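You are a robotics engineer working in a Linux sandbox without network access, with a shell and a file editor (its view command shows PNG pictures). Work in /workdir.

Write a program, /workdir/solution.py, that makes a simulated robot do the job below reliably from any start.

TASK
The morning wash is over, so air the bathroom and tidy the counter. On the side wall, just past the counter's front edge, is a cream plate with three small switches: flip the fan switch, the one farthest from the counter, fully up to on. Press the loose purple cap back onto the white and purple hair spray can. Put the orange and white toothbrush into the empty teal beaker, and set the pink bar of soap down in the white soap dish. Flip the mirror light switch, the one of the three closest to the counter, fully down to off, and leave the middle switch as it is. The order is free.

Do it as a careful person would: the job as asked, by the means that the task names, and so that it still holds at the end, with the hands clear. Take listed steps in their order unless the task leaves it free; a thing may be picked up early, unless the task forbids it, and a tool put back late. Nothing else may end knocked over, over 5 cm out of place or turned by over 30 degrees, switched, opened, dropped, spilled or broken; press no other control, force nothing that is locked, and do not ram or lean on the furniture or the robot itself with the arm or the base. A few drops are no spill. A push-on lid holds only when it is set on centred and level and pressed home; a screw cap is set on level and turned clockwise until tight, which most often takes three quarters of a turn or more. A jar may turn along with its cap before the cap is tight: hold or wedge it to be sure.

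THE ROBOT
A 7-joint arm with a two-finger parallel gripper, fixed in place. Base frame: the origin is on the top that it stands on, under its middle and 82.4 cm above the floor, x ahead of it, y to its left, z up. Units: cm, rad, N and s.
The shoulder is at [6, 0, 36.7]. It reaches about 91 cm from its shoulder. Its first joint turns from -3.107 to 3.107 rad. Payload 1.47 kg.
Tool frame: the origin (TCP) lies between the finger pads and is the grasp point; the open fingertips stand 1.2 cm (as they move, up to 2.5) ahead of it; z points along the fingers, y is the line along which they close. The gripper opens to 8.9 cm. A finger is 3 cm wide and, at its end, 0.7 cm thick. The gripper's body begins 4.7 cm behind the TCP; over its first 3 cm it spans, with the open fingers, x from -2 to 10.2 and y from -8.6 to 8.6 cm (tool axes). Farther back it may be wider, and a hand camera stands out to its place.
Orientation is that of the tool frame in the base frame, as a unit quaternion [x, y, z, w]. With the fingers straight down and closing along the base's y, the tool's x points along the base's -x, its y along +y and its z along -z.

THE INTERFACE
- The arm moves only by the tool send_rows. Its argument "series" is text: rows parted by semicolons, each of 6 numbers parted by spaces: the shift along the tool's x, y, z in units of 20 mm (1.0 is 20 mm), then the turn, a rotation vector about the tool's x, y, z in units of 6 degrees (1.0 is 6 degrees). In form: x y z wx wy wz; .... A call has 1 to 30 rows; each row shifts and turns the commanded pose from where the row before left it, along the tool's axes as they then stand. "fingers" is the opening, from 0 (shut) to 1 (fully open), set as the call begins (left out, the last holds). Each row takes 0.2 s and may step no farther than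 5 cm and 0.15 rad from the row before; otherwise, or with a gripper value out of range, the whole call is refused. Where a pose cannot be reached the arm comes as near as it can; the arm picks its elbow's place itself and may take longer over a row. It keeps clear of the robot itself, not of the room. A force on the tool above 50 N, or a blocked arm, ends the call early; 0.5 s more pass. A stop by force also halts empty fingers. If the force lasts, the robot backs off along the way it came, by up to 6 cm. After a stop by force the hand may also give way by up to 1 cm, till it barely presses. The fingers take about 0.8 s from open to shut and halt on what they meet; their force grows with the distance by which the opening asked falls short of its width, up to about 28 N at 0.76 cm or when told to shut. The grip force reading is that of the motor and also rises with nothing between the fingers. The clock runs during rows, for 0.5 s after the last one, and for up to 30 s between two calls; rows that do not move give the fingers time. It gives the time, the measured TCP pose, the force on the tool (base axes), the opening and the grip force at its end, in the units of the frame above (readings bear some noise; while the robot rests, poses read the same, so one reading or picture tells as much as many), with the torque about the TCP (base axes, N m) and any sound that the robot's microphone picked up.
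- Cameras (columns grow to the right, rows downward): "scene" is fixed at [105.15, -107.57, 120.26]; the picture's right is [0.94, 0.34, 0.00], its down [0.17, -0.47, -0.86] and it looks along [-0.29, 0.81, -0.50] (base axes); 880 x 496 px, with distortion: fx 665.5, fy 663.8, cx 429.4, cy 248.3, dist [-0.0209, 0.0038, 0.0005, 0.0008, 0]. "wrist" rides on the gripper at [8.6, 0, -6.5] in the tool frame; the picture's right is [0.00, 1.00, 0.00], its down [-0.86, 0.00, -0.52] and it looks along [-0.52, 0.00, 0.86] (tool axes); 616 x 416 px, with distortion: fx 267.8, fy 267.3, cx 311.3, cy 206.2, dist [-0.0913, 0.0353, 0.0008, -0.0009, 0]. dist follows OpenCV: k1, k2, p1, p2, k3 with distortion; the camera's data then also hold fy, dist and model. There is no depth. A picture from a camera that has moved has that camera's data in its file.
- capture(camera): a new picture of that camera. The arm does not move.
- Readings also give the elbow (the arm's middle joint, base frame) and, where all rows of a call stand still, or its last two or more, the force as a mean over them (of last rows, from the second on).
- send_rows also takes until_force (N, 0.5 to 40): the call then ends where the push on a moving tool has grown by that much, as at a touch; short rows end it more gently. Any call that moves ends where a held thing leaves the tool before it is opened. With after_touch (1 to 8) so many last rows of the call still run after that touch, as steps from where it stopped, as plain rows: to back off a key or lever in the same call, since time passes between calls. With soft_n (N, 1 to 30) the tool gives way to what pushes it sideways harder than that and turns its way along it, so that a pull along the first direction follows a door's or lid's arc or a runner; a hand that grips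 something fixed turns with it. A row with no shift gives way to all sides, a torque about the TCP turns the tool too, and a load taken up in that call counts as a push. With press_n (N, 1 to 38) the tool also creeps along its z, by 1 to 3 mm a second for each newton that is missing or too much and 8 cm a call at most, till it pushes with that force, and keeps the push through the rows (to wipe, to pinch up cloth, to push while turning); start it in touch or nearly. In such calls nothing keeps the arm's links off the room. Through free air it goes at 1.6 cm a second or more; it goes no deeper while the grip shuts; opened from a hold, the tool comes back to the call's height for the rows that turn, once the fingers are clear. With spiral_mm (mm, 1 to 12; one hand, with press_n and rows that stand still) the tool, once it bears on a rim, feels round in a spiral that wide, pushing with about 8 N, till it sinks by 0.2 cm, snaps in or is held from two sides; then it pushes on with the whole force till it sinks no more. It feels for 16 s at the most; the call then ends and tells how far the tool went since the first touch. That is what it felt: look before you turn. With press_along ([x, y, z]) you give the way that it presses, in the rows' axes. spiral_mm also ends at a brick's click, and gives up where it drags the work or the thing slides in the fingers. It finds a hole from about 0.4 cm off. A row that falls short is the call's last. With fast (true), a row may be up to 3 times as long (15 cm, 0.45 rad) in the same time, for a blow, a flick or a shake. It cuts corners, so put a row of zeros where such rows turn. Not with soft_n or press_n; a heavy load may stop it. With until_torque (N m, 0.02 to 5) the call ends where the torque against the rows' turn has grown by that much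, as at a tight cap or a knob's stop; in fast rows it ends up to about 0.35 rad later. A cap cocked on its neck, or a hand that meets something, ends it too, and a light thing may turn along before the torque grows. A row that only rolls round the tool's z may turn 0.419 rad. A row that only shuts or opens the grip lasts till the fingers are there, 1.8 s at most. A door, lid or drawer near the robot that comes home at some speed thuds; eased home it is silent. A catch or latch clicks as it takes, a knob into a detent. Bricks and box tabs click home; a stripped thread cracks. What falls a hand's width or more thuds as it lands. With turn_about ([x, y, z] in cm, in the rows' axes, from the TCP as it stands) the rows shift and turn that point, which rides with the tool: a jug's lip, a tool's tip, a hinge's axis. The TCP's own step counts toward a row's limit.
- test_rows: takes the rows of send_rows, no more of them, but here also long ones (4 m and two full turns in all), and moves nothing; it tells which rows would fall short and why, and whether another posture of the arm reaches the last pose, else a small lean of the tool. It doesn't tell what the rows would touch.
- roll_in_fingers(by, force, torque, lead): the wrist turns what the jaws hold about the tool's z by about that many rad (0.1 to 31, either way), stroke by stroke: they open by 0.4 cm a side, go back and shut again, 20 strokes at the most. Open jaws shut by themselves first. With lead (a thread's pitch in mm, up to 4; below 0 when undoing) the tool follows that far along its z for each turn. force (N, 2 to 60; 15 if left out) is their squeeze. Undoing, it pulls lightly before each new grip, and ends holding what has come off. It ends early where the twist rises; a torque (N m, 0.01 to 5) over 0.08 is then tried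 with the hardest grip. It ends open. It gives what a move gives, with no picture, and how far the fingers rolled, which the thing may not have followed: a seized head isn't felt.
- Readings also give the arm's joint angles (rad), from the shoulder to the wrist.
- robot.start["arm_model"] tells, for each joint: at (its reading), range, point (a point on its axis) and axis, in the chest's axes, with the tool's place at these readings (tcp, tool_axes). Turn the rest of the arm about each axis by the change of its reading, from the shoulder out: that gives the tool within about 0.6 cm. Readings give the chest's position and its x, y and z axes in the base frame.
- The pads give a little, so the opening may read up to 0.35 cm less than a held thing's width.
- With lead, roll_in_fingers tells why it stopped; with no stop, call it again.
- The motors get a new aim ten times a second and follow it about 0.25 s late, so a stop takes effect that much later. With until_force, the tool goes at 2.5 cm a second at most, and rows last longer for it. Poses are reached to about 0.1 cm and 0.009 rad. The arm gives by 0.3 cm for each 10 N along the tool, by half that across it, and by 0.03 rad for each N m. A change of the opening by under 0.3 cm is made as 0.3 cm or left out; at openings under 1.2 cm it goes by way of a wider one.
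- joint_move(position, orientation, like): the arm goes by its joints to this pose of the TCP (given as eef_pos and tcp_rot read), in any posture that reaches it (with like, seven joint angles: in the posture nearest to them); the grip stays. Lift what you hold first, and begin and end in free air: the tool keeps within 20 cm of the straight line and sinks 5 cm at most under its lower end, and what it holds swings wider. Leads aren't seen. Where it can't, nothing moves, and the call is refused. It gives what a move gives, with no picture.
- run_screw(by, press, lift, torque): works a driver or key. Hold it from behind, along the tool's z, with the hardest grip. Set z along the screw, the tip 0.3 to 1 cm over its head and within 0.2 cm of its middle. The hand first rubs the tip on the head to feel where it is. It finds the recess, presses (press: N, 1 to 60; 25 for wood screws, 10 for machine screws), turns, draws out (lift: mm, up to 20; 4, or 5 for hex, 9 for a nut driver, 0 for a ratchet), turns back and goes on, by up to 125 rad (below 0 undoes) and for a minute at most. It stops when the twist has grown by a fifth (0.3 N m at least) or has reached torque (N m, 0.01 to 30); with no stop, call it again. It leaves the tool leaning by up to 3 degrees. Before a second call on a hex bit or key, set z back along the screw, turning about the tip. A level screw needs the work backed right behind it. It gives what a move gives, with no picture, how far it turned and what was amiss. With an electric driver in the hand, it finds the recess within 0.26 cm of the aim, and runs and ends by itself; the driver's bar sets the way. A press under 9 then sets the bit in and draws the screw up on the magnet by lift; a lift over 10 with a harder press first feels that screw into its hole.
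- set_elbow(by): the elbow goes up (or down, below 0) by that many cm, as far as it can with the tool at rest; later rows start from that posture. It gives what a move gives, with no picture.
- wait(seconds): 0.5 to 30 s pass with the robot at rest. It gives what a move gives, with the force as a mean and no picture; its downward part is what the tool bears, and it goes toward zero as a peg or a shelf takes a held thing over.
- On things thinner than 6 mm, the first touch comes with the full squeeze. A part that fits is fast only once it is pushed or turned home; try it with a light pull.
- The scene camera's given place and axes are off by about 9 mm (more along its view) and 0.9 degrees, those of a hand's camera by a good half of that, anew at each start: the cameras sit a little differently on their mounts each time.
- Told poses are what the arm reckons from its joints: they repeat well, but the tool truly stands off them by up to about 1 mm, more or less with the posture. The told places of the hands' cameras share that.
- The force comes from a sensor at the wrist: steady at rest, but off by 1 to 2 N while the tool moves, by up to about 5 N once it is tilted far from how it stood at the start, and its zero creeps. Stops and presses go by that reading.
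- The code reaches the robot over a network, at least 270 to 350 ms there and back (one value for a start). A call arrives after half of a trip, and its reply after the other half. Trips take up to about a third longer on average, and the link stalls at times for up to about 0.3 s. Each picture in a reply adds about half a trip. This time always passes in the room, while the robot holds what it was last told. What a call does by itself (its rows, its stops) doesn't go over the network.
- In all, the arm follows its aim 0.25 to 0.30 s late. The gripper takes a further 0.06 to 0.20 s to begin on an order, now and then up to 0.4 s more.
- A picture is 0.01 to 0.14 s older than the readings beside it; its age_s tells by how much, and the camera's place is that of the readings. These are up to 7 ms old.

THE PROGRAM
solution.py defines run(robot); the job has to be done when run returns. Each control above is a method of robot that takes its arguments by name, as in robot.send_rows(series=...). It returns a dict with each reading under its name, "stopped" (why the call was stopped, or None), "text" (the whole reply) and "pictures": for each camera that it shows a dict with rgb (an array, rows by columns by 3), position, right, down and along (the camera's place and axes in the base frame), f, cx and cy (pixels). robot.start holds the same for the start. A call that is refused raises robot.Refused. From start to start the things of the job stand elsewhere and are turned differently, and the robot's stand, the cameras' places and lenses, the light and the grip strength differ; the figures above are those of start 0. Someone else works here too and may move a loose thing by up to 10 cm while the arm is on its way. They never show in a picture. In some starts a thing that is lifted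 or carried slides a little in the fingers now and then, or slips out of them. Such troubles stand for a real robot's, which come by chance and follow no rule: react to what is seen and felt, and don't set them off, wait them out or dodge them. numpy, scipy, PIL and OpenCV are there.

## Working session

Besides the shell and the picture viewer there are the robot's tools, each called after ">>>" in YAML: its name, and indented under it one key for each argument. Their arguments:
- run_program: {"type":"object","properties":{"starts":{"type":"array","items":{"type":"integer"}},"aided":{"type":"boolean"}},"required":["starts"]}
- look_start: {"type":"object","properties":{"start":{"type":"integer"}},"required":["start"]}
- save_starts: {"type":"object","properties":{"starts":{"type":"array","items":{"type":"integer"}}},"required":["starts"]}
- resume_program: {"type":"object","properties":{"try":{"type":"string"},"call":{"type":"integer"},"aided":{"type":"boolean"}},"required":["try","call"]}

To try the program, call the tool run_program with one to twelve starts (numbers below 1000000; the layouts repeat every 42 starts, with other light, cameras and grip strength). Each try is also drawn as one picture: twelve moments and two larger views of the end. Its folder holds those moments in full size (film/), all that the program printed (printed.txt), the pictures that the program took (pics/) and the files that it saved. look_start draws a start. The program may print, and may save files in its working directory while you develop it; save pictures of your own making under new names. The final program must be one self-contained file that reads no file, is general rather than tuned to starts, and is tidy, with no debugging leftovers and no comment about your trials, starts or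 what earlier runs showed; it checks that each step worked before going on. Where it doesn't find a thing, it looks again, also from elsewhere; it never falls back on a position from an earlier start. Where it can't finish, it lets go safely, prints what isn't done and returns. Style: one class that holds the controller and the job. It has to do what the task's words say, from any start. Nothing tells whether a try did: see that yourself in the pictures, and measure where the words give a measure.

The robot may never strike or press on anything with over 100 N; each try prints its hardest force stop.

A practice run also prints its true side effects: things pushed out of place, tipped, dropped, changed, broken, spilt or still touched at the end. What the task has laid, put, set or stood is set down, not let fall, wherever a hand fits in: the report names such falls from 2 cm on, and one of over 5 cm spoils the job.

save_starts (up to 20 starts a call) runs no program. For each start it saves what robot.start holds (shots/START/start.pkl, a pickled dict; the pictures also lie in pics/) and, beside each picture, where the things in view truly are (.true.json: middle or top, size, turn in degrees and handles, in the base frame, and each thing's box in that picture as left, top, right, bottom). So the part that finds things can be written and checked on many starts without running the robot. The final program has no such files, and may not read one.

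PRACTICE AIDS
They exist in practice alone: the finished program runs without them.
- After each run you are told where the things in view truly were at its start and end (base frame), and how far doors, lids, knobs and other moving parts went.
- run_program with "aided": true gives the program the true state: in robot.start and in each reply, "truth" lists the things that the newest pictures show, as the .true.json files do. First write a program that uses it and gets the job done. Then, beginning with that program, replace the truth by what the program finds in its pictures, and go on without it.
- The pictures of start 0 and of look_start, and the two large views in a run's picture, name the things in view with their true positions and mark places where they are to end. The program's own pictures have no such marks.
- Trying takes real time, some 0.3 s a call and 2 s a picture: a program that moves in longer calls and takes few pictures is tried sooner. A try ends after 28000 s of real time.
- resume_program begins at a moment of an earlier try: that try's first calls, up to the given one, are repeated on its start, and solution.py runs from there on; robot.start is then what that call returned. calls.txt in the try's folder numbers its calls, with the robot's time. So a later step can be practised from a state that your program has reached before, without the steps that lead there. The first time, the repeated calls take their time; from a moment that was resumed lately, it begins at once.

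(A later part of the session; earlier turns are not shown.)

>>> run_program:
  starts: [100,101,102,103,104,105,106,107,108,109,110,111]

```text
start 100: the program ran to its end; ended at 425 s after 233 calls; force stops 0; side effects: none; picture: runs/054_start100/film.png
truly, at the start (base frame, cm): fan switch middle [88.4, 29.6, 32.0], turned to -26.0 degrees (shut -26.0, open 26.0); hair spray can middle [59.3, 39.7, 7.7], turned -4.0 degrees; toothbrush middle [43.5, 22.1, 0.8], turned 69.0 degrees; tooth beaker middle [42.1, 44.2, 5.0], turned -67.0 degrees; bar of soap middle [25.7, 13.1, 1.5], turned 2.0 degrees; soap dish middle [29.0, 27.6, 1.2], turned 45.0 degrees; mirror light switch middle [81.9, 36.1, 33.2], turned to 26.0 degrees (shut -26.0, open 26.0)
truly, at the end (base frame, cm): fan switch middle [88.4, 29.6, 33.2], turned to 26.0 degrees (shut -26.0, open 26.0); hair spray can middle [59.3, 39.6, 7.7], turned -3.0 degrees; toothbrush middle [42.9, 45.8, 9.0], turned 62.0 degrees; tooth beaker middle [42.1, 44.2, 5.0], turned -66.0 degrees; bar of soap middle [29.1, 27.7, 2.4], turned 44.0 degrees; soap dish middle [29.0, 27.6, 1.2], turned 45.0 degrees; mirror light switch middle [81.9, 36.1, 32.0], turned to -26.0 degrees (shut -26.0, open 26.0); lid middle [59.3, 39.6, 14.4], turned 6.0 degrees; hairbrush middle [20.4, 34.0, 2.0], turned 49.0 degrees; hair dryer plug middle [47.4, 68.6, 19.6], turned -45.0 degrees; hair dryer cord middle [27.9, 61.2, 1.8]; hair dryer middle [7.8, 45.4, 2.6], turned -9.0 degrees; top right drawer middle [41.0, 45.2, -15.2], slid to 0.0 (shut 0.0, open 42.0); dryer nozzle middle [6.9, 33.4, 2.8], turned -9.0 degrees; hair dryer switch middle [6.5, 48.4, 2.3], slid to -0.0 (shut 0.0, open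 3.0); toothbrush head middle [14.4, 76.2, 20.4], turned 45.0 degrees
truly, parts that move: fan switch turns from -26 (shut) to 26 (open) degrees: -26 at the start, -26 to 26 on the way, 26 at the end; mirror light switch turns from -26 (shut) to 26 (open) degrees: 26 at the start, -26 to 26 on the way, -26 at the end; hair dryer switch slides from 0 (shut) to 30 (open) mm: -0 at the start, -0 to -0 on the way, -0 at the end; ceiling light switch turns from -26 (shut) to 26 (open) degrees: 26 at the start, 26 to 26 on the way, 26 at the end; top right drawer slides from 0 (shut) to 420 (open) mm: 0 at the start, 0 to 0 on the way, 0 at the end; right cupboard door turns from 0 (shut) to 105 (open) degrees: 0 at the start, 0 to 0 on the way, 0 at the end; middle right drawer slides from 0 (shut) to 420 (open) mm: 0 at the start, 0 to 0 on the way, 0 at the end
The job is done.

start 101: the program ran to its end; ended at 653 s after 348 calls; force stops 0; side effects: none; picture: runs/054_start101/film.png
truly, at the start (base frame, cm): fan switch middle [93.4, -36.6, 32.0], turned to -26.0 degrees (shut -26.0, open 26.0); hair spray can middle [77.0, -1.1, 7.7], turned 91.0 degrees; toothbrush middle [69.3, -7.4, 0.8], turned -72.0 degrees; tooth beaker middle [69.2, 9.3, 5.0], turned 135.0 degrees; bar of soap middle [22.9, -8.6, 1.5], turned -95.0 degrees; soap dish middle [27.0, 11.1, 1.2], turned -146.0 degrees; mirror light switch middle [93.4, -27.4, 33.2], turned to 26.0 degrees (shut -26.0, open 26.0)
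truly, at the end (base frame, cm): fan switch middle [93.4, -36.6, 33.2], turned to 26.0 degrees (shut -26.0, open 26.0); hair spray can middle [76.5, -1.2, 7.7], turned 90.0 degrees; toothbrush middle [71.8, 9.3, 8.6], turned 1.0 degrees; tooth beaker middle [69.2, 9.3, 5.0], turned 135.0 degrees; bar of soap middle [27.0, 11.1, 2.4], turned 34.0 degrees; soap dish middle [27.0, 11.1, 1.2], turned -145.0 degrees; mirror light switch middle [93.4, -27.4, 32.0], turned to -26.0 degrees (shut -26.0, open 26.0); lid middle [76.5, -1.2, 14.4], turned 34.0 degrees; hairbrush middle [48.5, 14.6, 2.0], turned 4.0 degrees; hair dryer plug middle [92.0, 20.0, 19.6], turned -90.0 degrees; hair dryer cord middle [73.0, 28.5, 1.8]; hair dryer middle [47.6, 31.6, 2.6], turned -54.0 degrees; dryer nozzle middle [38.5, 23.7, 2.8], turned -54.0 degrees; hair dryer switch middle [48.8, 34.6, 2.3], slid to -0.0 (shut 0.0, open 3.0); top right drawer middle [70.9, 7.9, -15.2], slid to 0.0 (shut 0.0, open 42.0); toothbrush head middle [74.0, 48.7, 20.4], turned 0.0 degrees
truly, parts that move: fan switch turns from -26 (shut) to 26 (open) degrees: -26 at the start, -26 to 26 on the way, 26 at the end; mirror light switch turns from -26 (shut) to 26 (open) degrees: 26 at the start, -26 to 26 on the way, -26 at the end; hair dryer switch slides from 0 (shut) to 30 (open) mm: -0 at the start, -0 to -0 on the way, -0 at the end; ceiling light switch turns from -26 (shut) to 26 (open) degrees: 26 at the start, 26 to 26 on the way, 26 at the end; top right drawer slides from 0 (shut) to 420 (open) mm: 0 at the start, 0 to 0 on the way, 0 at the end; right cupboard door turns from 0 (shut) to 105 (open) degrees: 0 at the start, 0 to 0 on the way, 0 at the end; left cupboard door turns from 0 (shut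) to 105 (open) degrees: 0 at the start, 0 to 0 on the way, 0 at the end; middle right drawer slides from 0 (shut) to 420 (open) mm: 0 at the start, 0 to 0 on the way, 0 at the end
The job is done.

start 102: the program ran to its end; ended at 523 s after 280 calls; force stops 0; side effects: none; picture: runs/054_start102/film.png
truly, at the start (base frame, cm): fan switch middle [93.4, -36.6, 32.0], turned to -26.0 degrees (shut -26.0, open 26.0); hair spray can middle [64.7, -2.9, 7.7], turned -70.0 degrees; toothbrush middle [65.0, -8.0, 0.8], turned 0.0 degrees; tooth beaker middle [53.3, 2.7, 5.0], turned -93.0 degrees; bar of soap middle [28.2, -11.3, 1.5], turned -118.0 degrees; soap dish middle [27.0, 10.6, 1.2], turned 151.0 degrees; mirror light switch middle [93.4, -27.4, 33.2], turned to 26.0 degrees (shut -26.0, open 26.0)
truly, at the end (base frame, cm): fan switch middle [93.4, -36.6, 33.2], turned to 26.0 degrees (shut -26.0, open 26.0); hair spray can middle [64.4, -2.9, 7.7], turned -70.0 degrees; toothbrush middle [51.7, 1.7, 9.0], turned -139.0 degrees; tooth beaker middle [53.3, 2.7, 5.0], turned -93.0 degrees; bar of soap middle [27.2, 10.6, 2.4], turned 152.0 degrees; soap dish middle [27.1, 10.7, 1.2], turned 151.0 degrees; mirror light switch middle [93.4, -27.4, 32.0], turned to -26.0 degrees (shut -26.0, open 26.0); lid middle [64.4, -2.9, 14.4], turned -10.0 degrees; hairbrush middle [48.5, 14.6, 2.0], turned 4.0 degrees; dryer nozzle middle [38.5, 23.7, 2.8], turned -54.0 degrees; hair dryer middle [47.6, 31.6, 2.6], turned -54.0 degrees; refill cap middle [35.0, 38.5, 18.9], turned -6.0 degrees; hair dryer switch middle [48.8, 34.6, 2.3], slid to -0.0 (shut 0.0, open 3.0); soap refill bottle middle [35.0, 38.5, 9.8], turned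 -6.0 degrees; comb middle [22.0, 25.5, 0.2], turned -7.0 degrees; hair dryer cord middle [73.0, 28.5, 1.8]
truly, parts that move: fan switch turns from -26 (shut) to 26 (open) degrees: -26 at the start, -26 to 26 on the way, 26 at the end; mirror light switch turns from -26 (shut) to 26 (open) degrees: 26 at the start, -26 to 26 on the way, -26 at the end; hair dryer switch slides from 0 (shut) to 30 (open) mm: -0 at the start, -0 to -0 on the way, -0 at the end; ceiling light switch turns from -26 (shut) to 26 (open) degrees: 26 at the start, 26 to 26 on the way, 26 at the end; top right drawer slides from 0 (shut) to 420 (open) mm: 0 at the start, 0 to 0 on the way, 0 at the end; right cupboard door turns from 0 (shut) to 105 (open) degrees: 0 at the start, 0 to 0 on the way, 0 at the end; shampoo bottle flip lid turns from 0 (shut) to 150 (open) degrees: -0 at the start, -0 to -0 on the way, -0 at the end; middle right drawer slides from 0 (shut) to 420 (open) mm: 0 at the start, 0 to 0 on the way, 0 at the end
The job is done.

start 103: the program ran to its end; ended at 453 s after 239 calls; force stops 0; side effects: none; picture: runs/054_start103/film.png
truly, at the start (base frame, cm): fan switch middle [93.4, -36.6, 32.0], turned to -26.0 degrees (shut -26.0, open 26.0); hair spray can middle [79.3, 0.3, 7.7], turned 37.0 degrees; toothbrush middle [78.3, -12.0, 0.8], turned -153.0 degrees; tooth beaker middle [89.0, 8.6, 5.0], turned -20.0 degrees; bar of soap middle [30.1, 7.7, 1.5], turned 25.0 degrees; soap dish middle [57.0, -0.1, 1.2], turned -136.0 degrees; mirror light switch middle [93.4, -27.4, 33.2], turned to 26.0 degrees (shut -26.0, open 26.0)
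truly, at the end (base frame, cm): fan switch middle [93.4, -36.6, 33.2], turned to 26.0 degrees (shut -26.0, open 26.0); hair spray can middle [79.0, 0.0, 7.7], turned 38.0 degrees; toothbrush middle [91.1, 9.3, 9.5], turned 17.0 degrees; tooth beaker middle [89.0, 8.6, 5.0], turned -20.0 degrees; bar of soap middle [57.0, 0.0, 2.4], turned 44.0 degrees; soap dish middle [57.0, -0.1, 1.2], turned -136.0 degrees; mirror light switch middle [93.4, -27.4, 32.0], turned to -26.0 degrees (shut -26.0, open 26.0); lid middle [79.0, 0.0, 14.4], turned -8.0 degrees; hair dryer plug middle [92.0, 20.0, 19.6], turned -90.0 degrees; hair dryer cord middle [73.0, 28.5, 1.8]; hairbrush middle [48.5, 14.6, 2.0], turned 4.0 degrees; toothbrush charger cord middle [85.2, 42.8, 7.4]; top right drawer middle [70.9, 7.9, -15.2], slid to 0.0 (shut 0.0, open 42.0); hair dryer middle [47.6, 31.6, 2.6], turned -54.0 degrees; electric toothbrush middle [74.0, 49.0, 9.5], turned 0.0 degrees; ceiling light switch middle [93.4, -32.0, 33.2], turned to 26.0 degrees (shut -26.0, open 26.0)
truly, parts that move: fan switch turns from -26 (shut) to 26 (open) degrees: -26 at the start, -26 to 26 on the way, 26 at the end; mirror light switch turns from -26 (shut) to 26 (open) degrees: 26 at the start, -26 to 26 on the way, -26 at the end; hair dryer switch slides from 0 (shut) to 30 (open) mm: -0 at the start, -0 to -0 on the way, -0 at the end; ceiling light switch turns from -26 (shut) to 26 (open) degrees: 26 at the start, 26 to 26 on the way, 26 at the end; top right drawer slides from 0 (shut) to 420 (open) mm: 0 at the start, 0 to 0 on the way, 0 at the end; shampoo bottle flip lid turns from 0 (shut) to 150 (open) degrees: -0 at the start, -0 to -0 on the way, -0 at the end; middle right drawer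 slides from 0 (shut) to 420 (open) mm: 0 at the start, 0 to 0 on the way, 0 at the end
The job is done.

start 104: the program ran to its end; ended at 534 s after 296 calls; force stops 0; side effects: none; picture: runs/054_start104/film.png
truly, at the start (base frame, cm): fan switch middle [84.9, 33.1, 32.0], turned to -26.0 degrees (shut -26.0, open 26.0); hair spray can middle [48.0, 41.4, 7.7], turned 67.0 degrees; toothbrush middle [58.5, 40.8, 0.8], turned -146.0 degrees; tooth beaker middle [38.1, 49.1, 5.0], turned 128.0 degrees; bar of soap middle [18.1, 19.7, 1.5], turned 164.0 degrees; soap dish middle [35.3, 21.6, 1.2], turned 36.0 degrees; mirror light switch middle [78.4, 39.6, 33.2], turned to 26.0 degrees (shut -26.0, open 26.0)
truly, at the end (base frame, cm): fan switch middle [84.9, 33.1, 33.2], turned to 26.0 degrees (shut -26.0, open 26.0); hair spray can middle [47.9, 41.3, 7.7], turned 67.0 degrees; toothbrush middle [39.2, 50.6, 9.0], turned 59.0 degrees; tooth beaker middle [38.1, 49.1, 5.0], turned 128.0 degrees; bar of soap middle [35.4, 21.7, 2.4], turned -144.0 degrees; soap dish middle [35.3, 21.6, 1.2], turned 36.0 degrees; mirror light switch middle [78.4, 39.6, 32.0], turned to -26.0 degrees (shut -26.0, open 26.0); lid middle [47.9, 41.3, 14.4], turned 84.0 degrees; hair dryer plug middle [43.8, 72.1, 19.6], turned -45.0 degrees; hairbrush middle [16.9, 37.5, 2.0], turned 49.0 degrees; hair dryer cord middle [24.4, 64.7, 1.8]; hair dryer middle [4.2, 49.0, 2.6], turned -9.0 degrees; dryer nozzle middle [3.4, 36.9, 2.8], turned -9.0 degrees; hair dryer switch middle [3.0, 51.9, 2.3], slid to -0.0 (shut 0.0, open 3.0)
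truly, parts that move: fan switch turns from -26 (shut) to 26 (open) degrees: -26 at the start, -26 to 26 on the way, 26 at the end; mirror light switch turns from -26 (shut) to 26 (open) degrees: 26 at the start, -26 to 26 on the way, -26 at the end; ceiling light switch turns from -26 (shut) to 26 (open) degrees: 26 at the start, 26 to 26 on the way, 26 at the end; hair dryer switch slides from 0 (shut) to 30 (open) mm: -0 at the start, -0 to -0 on the way, -0 at the end; top right drawer slides from 0 (shut) to 420 (open) mm: 0 at the start, 0 to 0 on the way, 0 at the end; middle right drawer slides from 0 (shut) to 420 (open) mm: 0 at the start, 0 to 0 on the way, 0 at the end; toothbrush button slides from 0 (shut) to 2 (open) mm: -0 at the start, -0 to -0 on the way, -0 at the end
The job is done.

start 105: the program ran to its end; ended at 553 s after 297 calls; force stops 0; side effects: none; picture: runs/054_start105/film.png
truly, at the start (base frame, cm): fan switch middle [93.4, -36.6, 32.0], turned to -26.0 degrees (shut -26.0, open 26.0); hair spray can middle [81.4, -11.1, 7.7], turned -80.0 degrees; toothbrush middle [61.0, -11.2, 0.8], turned -8.0 degrees; tooth beaker middle [66.0, -2.7, 5.0], turned -133.0 degrees; bar of soap middle [30.4, 0.4, 1.5], turned 65.0 degrees; soap dish middle [50.0, 4.0, 1.2], turned 0.0 degrees; mirror light switch middle [93.4, -27.4, 33.2], turned to 26.0 degrees (shut -26.0, open 26.0)
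truly, at the end (base frame, cm): fan switch middle [93.4, -36.6, 33.2], turned to 26.0 degrees (shut -26.0, open 26.0); hair spray can middle [81.5, -11.2, 7.7], turned -80.0 degrees; toothbrush middle [67.8, -3.1, 9.0], turned -2.0 degrees; tooth beaker middle [66.0, -2.7, 5.0], turned -133.0 degrees; bar of soap middle [50.1, 4.2, 2.4], turned 0.0 degrees; soap dish middle [50.0, 4.0, 1.2], turned 0.0 degrees; mirror light switch middle [93.4, -27.4, 32.0], turned to -26.0 degrees (shut -26.0, open 26.0); lid middle [81.5, -11.2, 14.4], turned -9.0 degrees; hairbrush middle [48.5, 14.6, 2.0], turned 4.0 degrees; hair dryer middle [47.6, 31.6, 2.6], turned -54.0 degrees; hair dryer plug middle [92.0, 20.0, 19.6], turned -90.0 degrees; hair dryer cord middle [73.0, 28.5, 1.8]; dryer nozzle middle [38.5, 23.7, 2.8], turned -54.0 degrees; top right drawer middle [70.9, 7.9, -15.2], slid to 0.0 (shut 0.0, open 42.0); ceiling light switch middle [93.4, -32.0, 33.2], turned to 26.0 degrees (shut -26.0, open 26.0); hair dryer switch middle [48.8, 34.6, 2.3], slid to -0.0 (shut 0.0, open 3.0)
truly, parts that move: fan switch turns from -26 (shut) to 26 (open) degrees: -26 at the start, -26 to 26 on the way, 26 at the end; mirror light switch turns from -26 (shut) to 26 (open) degrees: 26 at the start, -26 to 26 on the way, -26 at the end; hair dryer switch slides from 0 (shut) to 30 (open) mm: -0 at the start, -0 to -0 on the way, -0 at the end; ceiling light switch turns from -26 (shut) to 26 (open) degrees: 26 at the start, 26 to 26 on the way, 26 at the end; top right drawer slides from 0 (shut) to 420 (open) mm: 0 at the start, 0 to 0 on the way, 0 at the end; middle right drawer slides from 0 (shut) to 420 (open) mm: 0 at the start, 0 to 0 on the way, 0 at the end; right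 cupboard door turns from 0 (shut) to 105 (open) degrees: 0 at the start, 0 to 0 on the way, 0 at the end
The job is done.

start 106: the program ran to its end; ended at 524 s after 285 calls; force stops 0; side effects: none; picture: runs/054_start106/film.png
truly, at the start (base frame, cm): fan switch middle [92.0, 40.2, 32.0], turned to -26.0 degrees (shut -26.0, open 26.0); hair spray can middle [61.1, 55.6, 7.7], turned 72.0 degrees; toothbrush middle [52.0, 33.3, 0.8], turned 30.0 degrees; tooth beaker middle [45.1, 47.6, 5.0], turned 109.0 degrees; bar of soap middle [36.2, 38.2, 1.5], turned -52.0 degrees; soap dish middle [13.6, 25.2, 1.2], turned -36.0 degrees; mirror light switch middle [85.5, 46.7, 33.2], turned to 26.0 degrees (shut -26.0, open 26.0)
truly, at the end (base frame, cm): fan switch middle [92.0, 40.2, 33.2], turned to 26.0 degrees (shut -26.0, open 26.0); hair spray can middle [61.2, 55.5, 7.7], turned 72.0 degrees; toothbrush middle [46.1, 49.1, 9.0], turned 59.0 degrees; tooth beaker middle [45.0, 47.6, 5.0], turned 109.0 degrees; bar of soap middle [13.9, 28.8, 2.4], turned 144.0 degrees; soap dish middle [13.8, 28.6, 1.2], turned -35.0 degrees; mirror light switch middle [85.5, 46.7, 32.0], turned to -25.9 degrees (shut -26.0, open 26.0); lid middle [61.2, 55.5, 14.4], turned 35.0 degrees; hairbrush middle [24.0, 44.6, 2.0], turned 49.0 degrees; hair dryer middle [11.3, 56.0, 2.6], turned -9.0 degrees; hair dryer plug middle [50.9, 79.2, 19.6], turned -45.0 degrees; hair dryer cord middle [31.5, 71.8, 1.8]; dryer nozzle middle [10.4, 44.0, 2.8], turned -9.0 degrees; top right drawer middle [44.6, 55.8, -15.2], slid to 0.0 (shut 0.0, open 42.0); hair dryer switch middle [10.1, 59.0, 2.3], slid to -0.0 (shut 0.0, open 3.0)
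truly, parts that move: fan switch turns from -26 (shut) to 26 (open) degrees: -26 at the start, -26 to 26 on the way, 26 at the end; mirror light switch turns from -26 (shut) to 26 (open) degrees: 26 at the start, -25.9 to 26 on the way, -25.9 at the end; hair dryer switch slides from 0 (shut) to 30 (open) mm: -0 at the start, -0 to -0 on the way, -0 at the end; ceiling light switch turns from -26 (shut) to 26 (open) degrees: 26 at the start, 26 to 26 on the way, 26 at the end; top right drawer slides from 0 (shut) to 420 (open) mm: 0 at the start, 0 to 0 on the way, 0 at the end; middle right drawer slides from 0 (shut) to 420 (open) mm: 0 at the start, 0 to 0 on the way, 0 at the end
The job is done.

start 107: the program ran to its end; ended at 520 s after 288 calls; force stops 0; side effects: none; picture: runs/054_start107/film.png
truly, at the start (base frame, cm): fan switch middle [84.9, 33.1, 32.0], turned to -26.0 degrees (shut -26.0, open 26.0); hair spray can middle [51.0, 32.7, 7.7], turned 149.0 degrees; toothbrush middle [52.3, 44.5, 0.8], turned -139.0 degrees; tooth beaker middle [39.6, 45.1, 5.0], turned -108.0 degrees; bar of soap middle [33.1, 17.5, 1.5], turned 98.0 degrees; soap dish middle [27.2, 28.5, 1.2], turned 38.0 degrees; mirror light switch middle [78.4, 39.6, 33.2], turned to 26.0 degrees (shut -26.0, open 26.0)
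truly, at the end (base frame, cm): fan switch middle [84.9, 33.1, 33.2], turned to 26.0 degrees (shut -26.0, open 26.0); hair spray can middle [51.0, 32.7, 7.7], turned 149.0 degrees; toothbrush middle [40.7, 43.6, 9.0], turned -52.0 degrees; tooth beaker middle [39.6, 45.1, 5.0], turned -108.0 degrees; bar of soap middle [27.4, 28.6, 2.4], turned 37.0 degrees; soap dish middle [27.2, 28.5, 1.2], turned 38.0 degrees; mirror light switch middle [78.4, 39.6, 32.0], turned to -26.0 degrees (shut -26.0, open 26.0); lid middle [51.0, 32.7, 14.4], turned 26.0 degrees; hairbrush middle [16.9, 37.5, 2.0], turned 49.0 degrees; hair dryer plug middle [43.8, 72.1, 19.6], turned -45.0 degrees; hair dryer middle [4.2, 49.0, 2.6], turned -9.0 degrees; hair dryer cord middle [24.4, 64.7, 1.8]; dryer nozzle middle [3.4, 36.9, 2.8], turned -9.0 degrees; top right drawer middle [37.5, 48.7, -15.2], slid to 0.0 (shut 0.0, open 42.0); hair dryer switch middle [3.0, 51.9, 2.3], slid to -0.0 (shut 0.0, open 3.0)
truly, parts that move: fan switch turns from -26 (shut) to 26 (open) degrees: -26 at the start, -26 to 26 on the way, 26 at the end; mirror light switch turns from -26 (shut) to 26 (open) degrees: 26 at the start, -26 to 26 on the way, -26 at the end; ceiling light switch turns from -26 (shut) to 26 (open) degrees: 26 at the start, 26 to 26 on the way, 26 at the end; hair dryer switch slides from 0 (shut) to 30 (open) mm: -0 at the start, -0 to -0 on the way, -0 at the end; top right drawer slides from 0 (shut) to 420 (open) mm: 0 at the start, 0 to 0 on the way, 0 at the end; right cupboard door turns from 0 (shut) to 105 (open) degrees: 0 at the start, 0 to 0 on the way, 0 at the end; middle right drawer slides from 0 (shut) to 420 (open) mm: 0 at the start, 0 to 0 on the way, 0 at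 the end
The job is done.

start 108: the program ran to its end; ended at 437 s after 238 calls; force stops 0; side effects: none; picture: runs/054_start108/film.png
truly, at the start (base frame, cm): fan switch middle [84.9, 33.1, 32.0], turned to -26.0 degrees (shut -26.0, open 26.0); hair spray can middle [45.7, 40.6, 7.7], turned 17.0 degrees; toothbrush middle [58.2, 40.2, 0.8], turned 64.0 degrees; tooth beaker middle [37.8, 47.4, 5.0], turned 80.0 degrees; bar of soap middle [38.0, 21.7, 1.5], turned 99.0 degrees; soap dish middle [25.5, 31.1, 1.2], turned 45.0 degrees; mirror light switch middle [78.4, 39.6, 33.2], turned to 26.0 degrees (shut -26.0, open 26.0)
truly, at the end (base frame, cm): fan switch middle [84.9, 33.1, 33.2], turned to 26.0 degrees (shut -26.0, open 26.0); hair spray can middle [45.6, 40.5, 7.7], turned 16.0 degrees; toothbrush middle [37.4, 44.9, 8.5], turned -100.0 degrees; tooth beaker middle [37.8, 47.5, 5.0], turned 79.0 degrees; bar of soap middle [25.8, 31.1, 2.4], turned 45.0 degrees; soap dish middle [25.5, 31.1, 1.2], turned 45.0 degrees; mirror light switch middle [78.4, 39.6, 32.0], turned to -26.0 degrees (shut -26.0, open 26.0); lid middle [45.6, 40.5, 14.4], turned 34.0 degrees; hairbrush middle [16.9, 37.5, 2.0], turned 49.0 degrees; hair dryer plug middle [43.8, 72.1, 19.6], turned -45.0 degrees; hair dryer middle [4.2, 49.0, 2.6], turned -9.0 degrees; hair dryer cord middle [24.4, 64.7, 1.8]; dryer nozzle middle [3.4, 36.9, 2.8], turned -9.0 degrees; hair dryer switch middle [3.0, 51.9, 2.3], slid to -0.0 (shut 0.0, open 3.0); top right drawer middle [37.5, 48.7, -15.2], slid to 0.0 (shut 0.0, open 42.0)
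truly, parts that move: fan switch turns from -26 (shut) to 26 (open) degrees: -26 at the start, -26 to 26 on the way, 26 at the end; mirror light switch turns from -26 (shut) to 26 (open) degrees: 26 at the start, -26 to 26 on the way, -26 at the end; ceiling light switch turns from -26 (shut) to 26 (open) degrees: 26 at the start, 26 to 26 on the way, 26 at the end; top right drawer slides from 0 (shut) to 420 (open) mm: 0 at the start, 0 to 0 on the way, 0 at the end; right cupboard door turns from 0 (shut) to 105 (open) degrees: 0 at the start, 0 to 0 on the way, 0 at the end; hair dryer switch slides from 0 (shut) to 30 (open) mm: -0 at the start, -0 to -0 on the way, -0 at the end; middle right drawer slides from 0 (shut) to 420 (open) mm: 0 at the start, 0 to 0 on the way, 0 at the end; toothbrush button slides from 0 (shut) to 2 (open) mm: -0 at the start, -0 to -0 on the way, -0 at the end
The job is done.

start 109: the program ran to its end; ended at 441 s after 239 calls; force stops 0; side effects: none; picture: runs/054_start109/film.png
truly, at the start (base frame, cm): fan switch middle [93.4, -36.6, 32.0], turned to -26.0 degrees (shut -26.0, open 26.0); hair spray can middle [78.2, -6.3, 7.7], turned -39.0 degrees; toothbrush middle [54.0, -10.6, 0.8], turned 5.0 degrees; tooth beaker middle [69.2, -6.7, 5.0], turned -99.0 degrees; bar of soap middle [28.0, 5.0, 1.5], turned -21.0 degrees; soap dish middle [50.0, 4.0, 1.2], turned 0.0 degrees; mirror light switch middle [93.4, -27.4, 33.2], turned to 26.0 degrees (shut -26.0, open 26.0); refill cap middle [35.0, 38.5, 18.9], turned -6.0 degrees; shampoo bottle flip lid middle [32.0, 51.5, 20.0], turned to -0.0 degrees (shut 0.0, open 150.0)
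truly, at the end (base frame, cm): fan switch middle [93.4, -36.6, 33.2], turned to 25.4 degrees (shut -26.0, open 26.0); hair spray can middle [78.2, -6.4, 7.7], turned -39.0 degrees; toothbrush middle [69.5, -4.9, 9.0], turned 81.0 degrees; tooth beaker middle [69.2, -6.7, 5.0], turned -99.0 degrees; bar of soap middle [50.3, 4.1, 2.4], turned -1.0 degrees; soap dish middle [50.0, 4.0, 1.2], turned 0.0 degrees; mirror light switch middle [93.4, -27.4, 32.0], turned to -26.0 degrees (shut -26.0, open 26.0); lid middle [78.2, -6.4, 14.4], turned 0.0 degrees; hairbrush middle [48.5, 14.6, 2.0], turned 4.0 degrees; hair dryer plug middle [92.0, 20.0, 19.6], turned -90.0 degrees; hair dryer middle [47.6, 31.6, 2.6], turned -54.0 degrees; ceiling light switch middle [93.4, -32.0, 33.2], turned to 26.0 degrees (shut -26.0, open 26.0); hair dryer cord middle [73.0, 28.5, 1.8]; top right drawer middle [70.9, 7.9, -15.2], slid to 0.0 (shut 0.0, open 42.0); dryer nozzle middle [38.5, 23.7, 2.8], turned -54.0 degrees
truly, parts that move: fan switch turns from -26 (shut) to 26 (open) degrees: -26 at the start, -26 to 26 on the way, 25.4 at the end; mirror light switch turns from -26 (shut) to 26 (open) degrees: 26 at the start, -26 to 26 on the way, -26 at the end; shampoo bottle flip lid turns from 0 (shut) to 150 (open) degrees: -0 at the start, -0 to -0 on the way, -0 at the end; hair dryer switch slides from 0 (shut) to 30 (open) mm: -0 at the start, -0 to -0 on the way, -0 at the end; ceiling light switch turns from -26 (shut) to 26 (open) degrees: 26 at the start, 26 to 26 on the way, 26 at the end; top right drawer slides from 0 (shut) to 420 (open) mm: 0 at the start, 0 to 0 on the way, 0 at the end; middle right drawer slides from 0 (shut) to 420 (open) mm: 0 at the start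, 0 to 0 on the way, 0 at the end
The job is done.

start 110: the program ran to its end; ended at 1294 s after 767 calls; force stops 0; side effects: none; picture: runs/054_start110/film.png
truly, at the start (base frame, cm): fan switch middle [84.9, 19.0, 32.0], turned to -26.0 degrees (shut -26.0, open 26.0); hair spray can middle [57.0, 30.0, 7.7], turned 165.0 degrees; toothbrush middle [45.5, 17.2, 0.8], turned 171.0 degrees; tooth beaker middle [35.8, 27.3, 5.0], turned -42.0 degrees; bar of soap middle [16.9, -12.0, 1.5], turned 113.0 degrees; soap dish middle [22.3, 6.3, 1.2], turned -107.0 degrees; mirror light switch middle [78.4, 25.5, 33.2], turned to 26.0 degrees (shut -26.0, open 26.0)
truly, at the end (base frame, cm): fan switch middle [84.9, 19.0, 33.2], turned to 26.0 degrees (shut -26.0, open 26.0); hair spray can middle [57.0, 29.9, 7.7], turned 165.0 degrees; toothbrush middle [34.9, 25.6, 9.0], turned -121.0 degrees; tooth beaker middle [35.8, 27.3, 5.0], turned -41.0 degrees; bar of soap middle [22.6, 6.3, 2.4], turned -107.0 degrees; soap dish middle [22.4, 6.3, 1.2], turned -107.0 degrees; mirror light switch middle [78.4, 25.5, 32.0], turned to -26.0 degrees (shut -26.0, open 26.0); lid middle [57.0, 29.9, 14.4], turned -26.0 degrees; hairbrush middle [17.0, 23.2, 2.0], turned 49.0 degrees; hair dryer middle [4.2, 34.8, 2.6], turned -9.0 degrees; hair dryer plug middle [43.8, 57.9, 19.6], turned -45.0 degrees; hair dryer cord middle [24.4, 50.6, 1.8]; hair dryer switch middle [3.0, 37.8, 2.3], slid to -0.0 (shut 0.0, open 3.0); top right drawer middle [37.5, 34.6, -15.2], slid to 0.0 (shut 0.0, open 42.0); refill cap middle [-9.5, 30.8, 18.9], turned 39.0 degrees
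truly, parts that move: fan switch turns from -26 (shut) to 26 (open) degrees: -26 at the start, -26 to 26 on the way, 26 at the end; mirror light switch turns from -26 (shut) to 26 (open) degrees: 26 at the start, -26 to 26 on the way, -26 at the end; ceiling light switch turns from -26 (shut) to 26 (open) degrees: 26 at the start, 26 to 26 on the way, 26 at the end; top right drawer slides from 0 (shut) to 420 (open) mm: 0 at the start, 0 to 0 on the way, 0 at the end; hair dryer switch slides from 0 (shut) to 30 (open) mm: -0 at the start, -0 to -0 on the way, -0 at the end; left cupboard door turns from 0 (shut) to 105 (open) degrees: 0 at the start, 0 to 0 on the way, 0 at the end; right cupboard door turns from 0 (shut) to 105 (open) degrees: 0 at the start, 0 to 0 on the way, 0 at the end; middle right drawer slides from 0 (shut) to 420 (open) mm: 0 at the start, 0 to 0 on the way, 0 at the end
The job is done.

start 111: the program ran to its end; ended at 420 s after 236 calls; force stops 0; side effects: none; picture: runs/054_start111/film.png
truly, at the start (base frame, cm): fan switch middle [83.4, -36.6, 32.0], turned to -26.0 degrees (shut -26.0, open 26.0); hair spray can middle [78.4, -4.0, 7.7], turned -112.0 degrees; toothbrush middle [63.3, -9.0, 0.8], turned 164.0 degrees; tooth beaker middle [59.3, 5.8, 5.0], turned 4.0 degrees; bar of soap middle [25.4, -5.4, 1.5], turned -19.0 degrees; soap dish middle [39.7, -6.9, 1.2], turned 30.0 degrees; mirror light switch middle [83.4, -27.4, 33.2], turned to 26.0 degrees (shut -26.0, open 26.0)
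truly, at the end (base frame, cm): fan switch middle [83.4, -36.6, 33.2], turned to 26.0 degrees (shut -26.0, open 26.0); hair spray can middle [78.3, -4.1, 7.7], turned -112.0 degrees; toothbrush middle [58.5, 7.5, 9.0], turned 117.0 degrees; tooth beaker middle [59.3, 5.8, 5.0], turned 4.0 degrees; bar of soap middle [40.0, -6.7, 2.4], turned 29.0 degrees; soap dish middle [39.7, -6.9, 1.2], turned 30.0 degrees; mirror light switch middle [83.4, -27.4, 32.0], turned to -26.0 degrees (shut -26.0, open 26.0); hairbrush middle [38.5, 14.6, 2.0], turned 4.0 degrees; lid middle [78.3, -4.1, 14.4], turned -118.0 degrees; hair dryer middle [37.6, 31.6, 2.6], turned -54.0 degrees; hair dryer cord middle [63.0, 28.5, 1.8]; hair dryer plug middle [82.0, 20.0, 19.6], turned -90.0 degrees; dryer nozzle middle [28.5, 23.7, 2.8], turned -54.0 degrees; hair dryer switch middle [38.8, 34.6, 2.3], slid to -0.0 (shut 0.0, open 3.0); top right drawer middle [60.9, 7.9, -15.2], slid to 0.0 (shut 0.0, open 42.0); toothbrush charger plug middle [82.0, 40.0, 19.6], turned -90.0 degrees
truly, parts that move: fan switch turns from -26 (shut) to 26 (open) degrees: -26 at the start, -26 to 26 on the way, 26 at the end; mirror light switch turns from -26 (shut) to 26 (open) degrees: 26 at the start, -26 to 26 on the way, -26 at the end; hair dryer switch slides from 0 (shut) to 30 (open) mm: -0 at the start, -0 to -0 on the way, -0 at the end; ceiling light switch turns from -26 (shut) to 26 (open) degrees: 26 at the start, 26 to 26 on the way, 26 at the end; top right drawer slides from 0 (shut) to 420 (open) mm: 0 at the start, 0 to 0 on the way, 0 at the end; right cupboard door turns from 0 (shut) to 105 (open) degrees: 0 at the start, 0 to 0 on the way, 0 at the end; toothbrush button slides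 from 0 (shut) to 2 (open) mm: -0 at the start, -0 to -0 on the way, -0 at the end; middle right drawer slides from 0 (shut) to 420 (open) mm: 0 at the start, 0 to 0 on the way, 0 at the end
The job is done.
```

View /workdir/runs/054_start110/film.png

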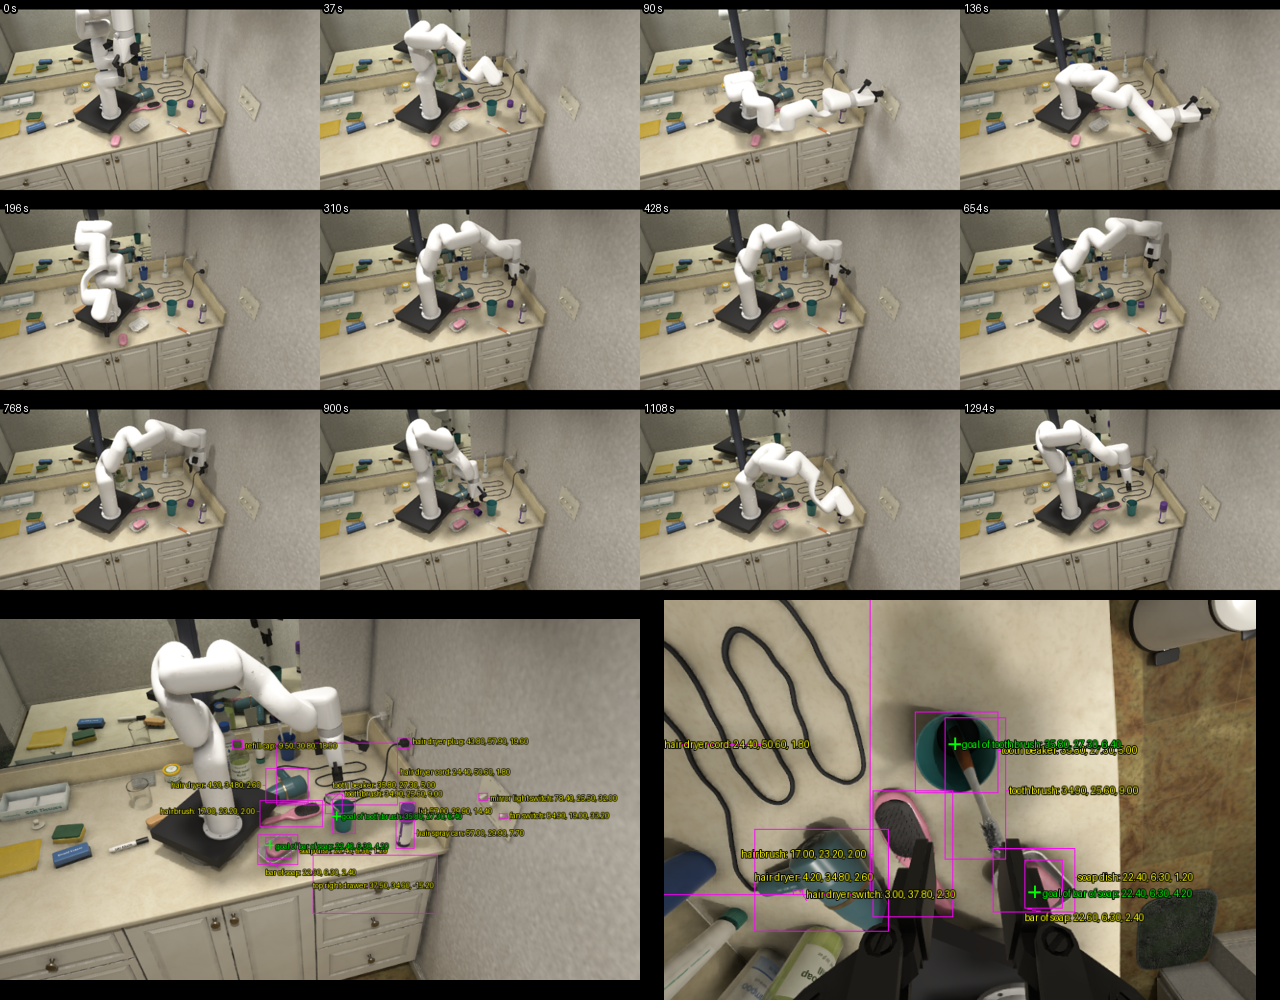

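```bash
cd /workdir; cp solution.py old/solution_054.py; ls runs/054_start110 runs/054_start110/pics | head -30; ls runs/054_start110/pics | wc -l; cat runs/054_start110/printed.txt; sed -n 1,5p runs/054_start110/calls.txt; awk '{print $4}' runs/054_start110/calls.txt | sort | uniq -c; cat runs/054_start110/pics/010_wrist.json | head -50
```

```text
runs/054_start110:
calls.txt
film
film.png
pics
printed.txt
solution.py

runs/054_start110/pics:
000_scene.json
000_scene.png
000_wrist.json
000_wrist.png
001_wrist.json
001_wrist.png
006_wrist.json
006_wrist.png
011_wrist.json
011_wrist.png
017_wrist.json
017_wrist.png
022_wrist.json
022_wrist.png
029_wrist.json
029_wrist.png
034_wrist.json
034_wrist.png
039_wrist.json
039_wrist.png
046_wrist.json
268
The job is done.
1 0.2 s capture
2 3.0 s joint_move
3 5.3 s joint_move
4 6.7 s wait
5 7.0 s capture
    132 capture
    193 joint_move
    171 send_rows
    271 waitcat: runs/054_start110/pics/010_wrist.json: No such file or directory
```

```bash
cd /workdir && cat dev/sheet.py; cat > dev/ush.py <<'E'
import sys,glob,cv2,numpy as np
r,t0,t1=sys.argv[1],float(sys.argv[2]),float(sys.argv[3]); k=int(sys.argv[4]) if len(sys.argv)>4 else 1
T={int(l.split()[0]):float(l.split()[1]) for l in open(f'/workdir/runs/{r}/calls.txt')}
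F=[(int(f.split('/')[-1][:3]),f) for f in sorted(glob.glob(f'/workdir/runs/{r}/pics/*_wrist.png'))]
F=[(n,f) for n,f in F if t0<=T.get(n,0)<=t1][::k][:30]
ims=[]
for n,f in F:
    im=cv2.resize(cv2.imread(f),(246,166),interpolation=cv2.INTER_AREA); cv2.putText(im,f'{n} {T[n]:.0f}s',(3,14),0,.45,(0,255,255),1); ims.append(im)
while len(ims)%6: ims.append(ims[0]*0)
cv2.imwrite('/workdir/view/a.png',np.vstack([np.hstack(ims[i:i+6]) for i in range(0,len(ims),6)]))
E
python3 dev/ush.py 054_start110 290 620
```

```text
import sys, cv2, numpy as np
def sheet(paths, cols, out, scale=1.0, labels=None):
    ims=[]
    for i,p in enumerate(paths):
        im=cv2.imread(p) if isinstance(p,str) else p.copy()
        im=cv2.resize(im,None,fx=scale,fy=scale,interpolation=cv2.INTER_AREA if scale<1 else cv2.INTER_CUBIC)
        if labels is not None: cv2.putText(im,str(labels[i]),(4,18),0,0.6,(0,255,255),2)
        ims.append(im)
    h=max(i.shape[0] for i in ims); w=max(i.shape[1] for i in ims)
    rows=(len(ims)+cols-1)//cols
    S=np.zeros((rows*h,cols*w,3),np.uint8)
    for i,im in enumerate(ims):
        S[i//cols*h:i//cols*h+im.shape[0], i%cols*w:i%cols*w+im.shape[1]]=im
    cv2.imwrite(out,S)
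if __name__=='__main__':
    cam=sys.argv[1]; ss=list(map(int,sys.argv[3:]))
    sheet([f'shots/{s}/pics/000_{cam}.png' for s in ss],3,sys.argv[2],0.72 if cam=='scene' else 0.9,ss)
```

View /workdir/view/a.png

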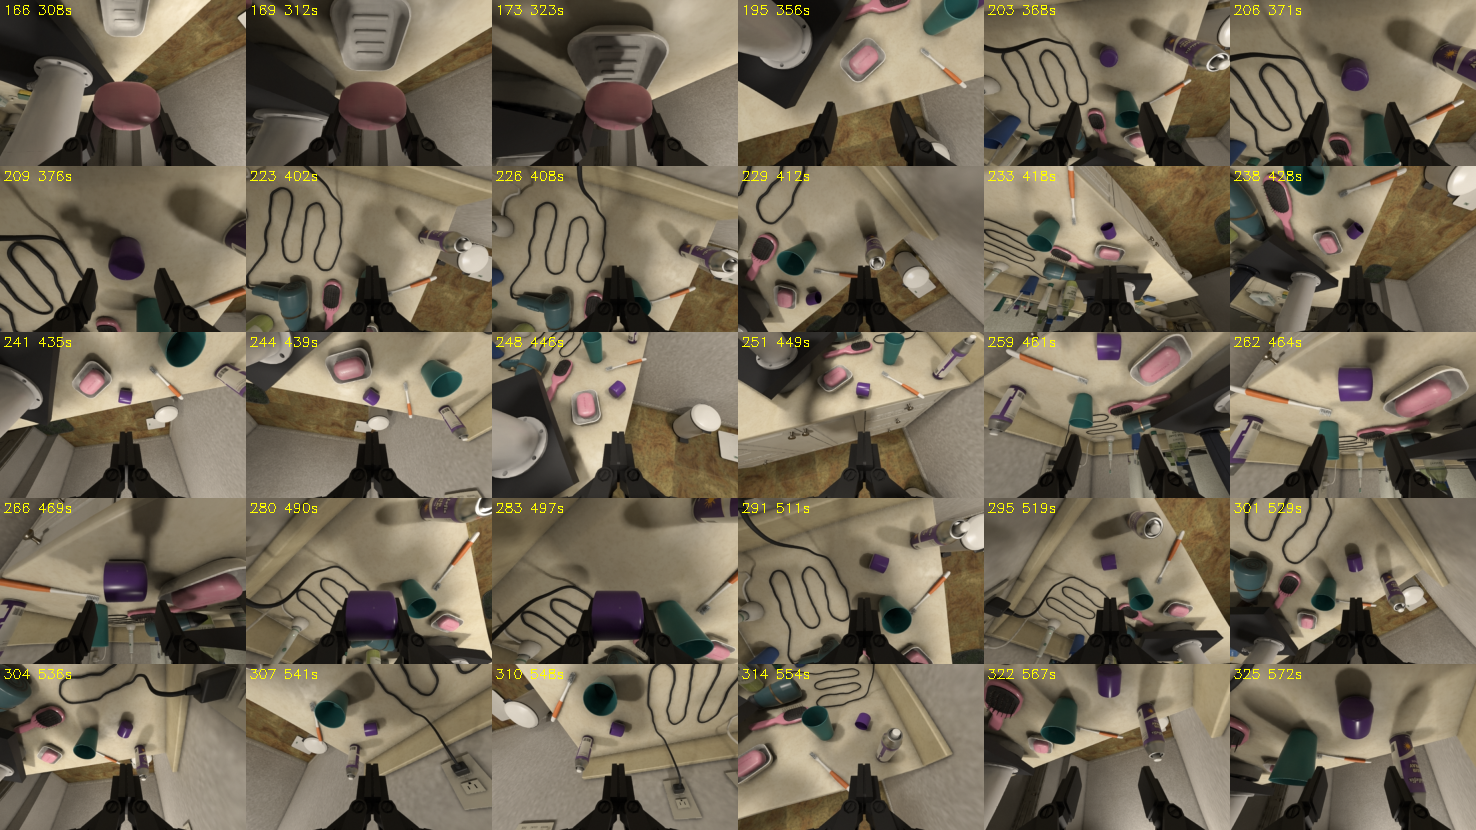

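```bash
cd /workdir && python3 dev/ush.py 054_start110 572 1180 2; sed -n 276,292p runs/054_start110/calls.txt | tr '\n' ';'
```

```text
276 484.8 s joint_move;277 486.6 s joint_move;278 488.1 s joint_move;279 489.5 s wait;280 489.8 s capture;281 495.2 s send_rows;282 496.6 s wait;283 496.9 s capture;284 500.6 s send_rows;285 501.9 s wait;286 502.2 s capture;287 504.8 s send_rows;288 506.1 s wait;289 507.4 s send_rows;290 508.7 s wait;291 510.8 s send_rows;292 512.1 s wait;
```

View /workdir/view/a.png

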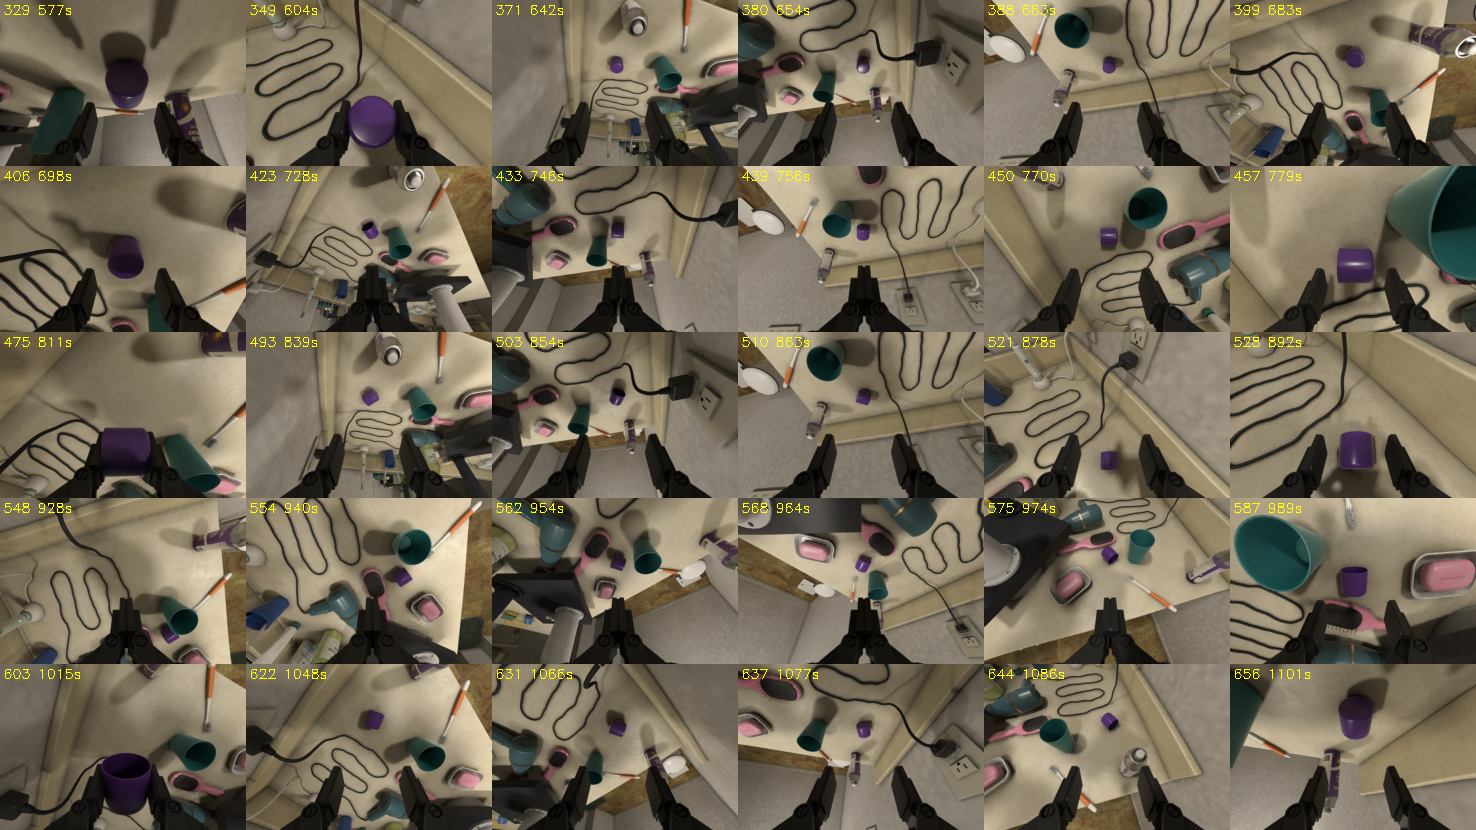

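```bash
cd /workdir && python3 - <<'E'
import glob,json
r='054_start110'
C=[l.split() for l in open(f'runs/{r}/calls.txt')]
caps=[c for c in C if c[3]=='capture']
F=sorted(glob.glob(f'runs/{r}/pics/*_wrist.png'))[1:]
print(len(caps),len(F))
m={int(c[0]):f[-13:-10] for c,f in zip(caps,F)}
for a,b in ((205,226),(270,296),(398,424),(524,552)):
    print(' | '.join(f"{c[0]} {c[1]} {c[3][:5]}{'#'+m[int(c[0])] if int(c[0]) in m else ''}" for c in C[a:b])); print()
E
cat runs/054_start110/pics/283_wrist.json | tr -d ' \n' | cut -c1-400
```

```text
132 132
206 371.1 wait | 207 371.4 captu#244 | 208 373.6 joint | 209 375.6 joint | 210 377.0 wait | 211 377.3 captu#248 | 212 379.8 joint | 213 381.1 wait | 214 381.5 captu#251 | 215 385.2 send_ | 216 386.6 wait | 217 388.9 joint | 218 391.3 joint | 219 393.6 joint | 220 394.9 wait | 221 395.3 captu#259 | 222 400.9 send_ | 223 402.2 wait | 224 402.6 captu#262 | 225 406.2 send_ | 226 407.6 wait

271 476.3 wait | 272 476.7 captu#314 | 273 480.4 send_ | 274 481.7 wait | 275 483.3 joint | 276 484.8 joint | 277 486.6 joint | 278 488.1 joint | 279 489.5 wait | 280 489.8 captu#322 | 281 495.2 send_ | 282 496.6 wait | 283 496.9 captu#325 | 284 500.6 send_ | 285 501.9 wait | 286 502.2 captu#329 | 287 504.8 send_ | 288 506.1 wait | 289 507.4 send_ | 290 508.7 wait | 291 510.8 send_ | 292 512.1 wait | 293 514.1 send_ | 294 515.5 wait | 295 518.6 send_ | 296 519.9 wait

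399 683.0 joint | 400 685.4 joint | 401 686.7 wait | 402 687.0 captu#450 | 403 692.6 send_ | 404 694.0 wait | 405 694.3 captu#454 | 406 697.9 send_ | 407 699.2 wait | 408 699.6 captu#457 | 409 702.1 send_ | 410 703.5 wait | 411 704.8 send_ | 412 706.1 wait | 413 708.2 send_ | 414 709.5 wait | 415 711.8 send_ | 416 713.2 wait | 417 716.3 send_ | 418 717.6 wait | 419 719.6 joint | 420 721.5 joint | 421 722.8 wait | 422 723.1 captu#471 | 423 728.5 send_ | 424 729.8 wait

525 885.1 joint | 526 887.3 joint | 527 889.5 joint | 528 891.7 joint | 529 893.0 wait | 530 893.3 captu#583 | 531 898.7 send_ | 532 900.0 wait | 533 900.4 captu#587 | 534 904.0 send_ | 535 905.4 wait | 536 905.7 captu#590 | 537 908.3 send_ | 538 909.6 wait | 539 911.1 send_ | 540 912.6 wait | 541 914.6 send_ | 542 916.0 wait | 543 918.3 send_ | 544 919.6 wait | 545 922.8 send_ | 546 924.1 wait | 547 926.4 joint | 548 927.7 wait | 549 928.0 captu#603 | 550 933.4 send_ | 551 934.7 wait | 552 935.0 captu#606

{"position":[52.64,42.95,18.98],"right":[0.1733,-0.9849,0.0016],"down":[-0.8427,-0.1473,0.5178],"along":[-0.5098,-0.0911,-0.8555],"f":267.8,"cx":311.3,"cy":206.2,"fy":267.3,"dist":[-0.0913,0.0353,0.0008,-0.0009,0],"model":"radial","age_s":0.023}
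```

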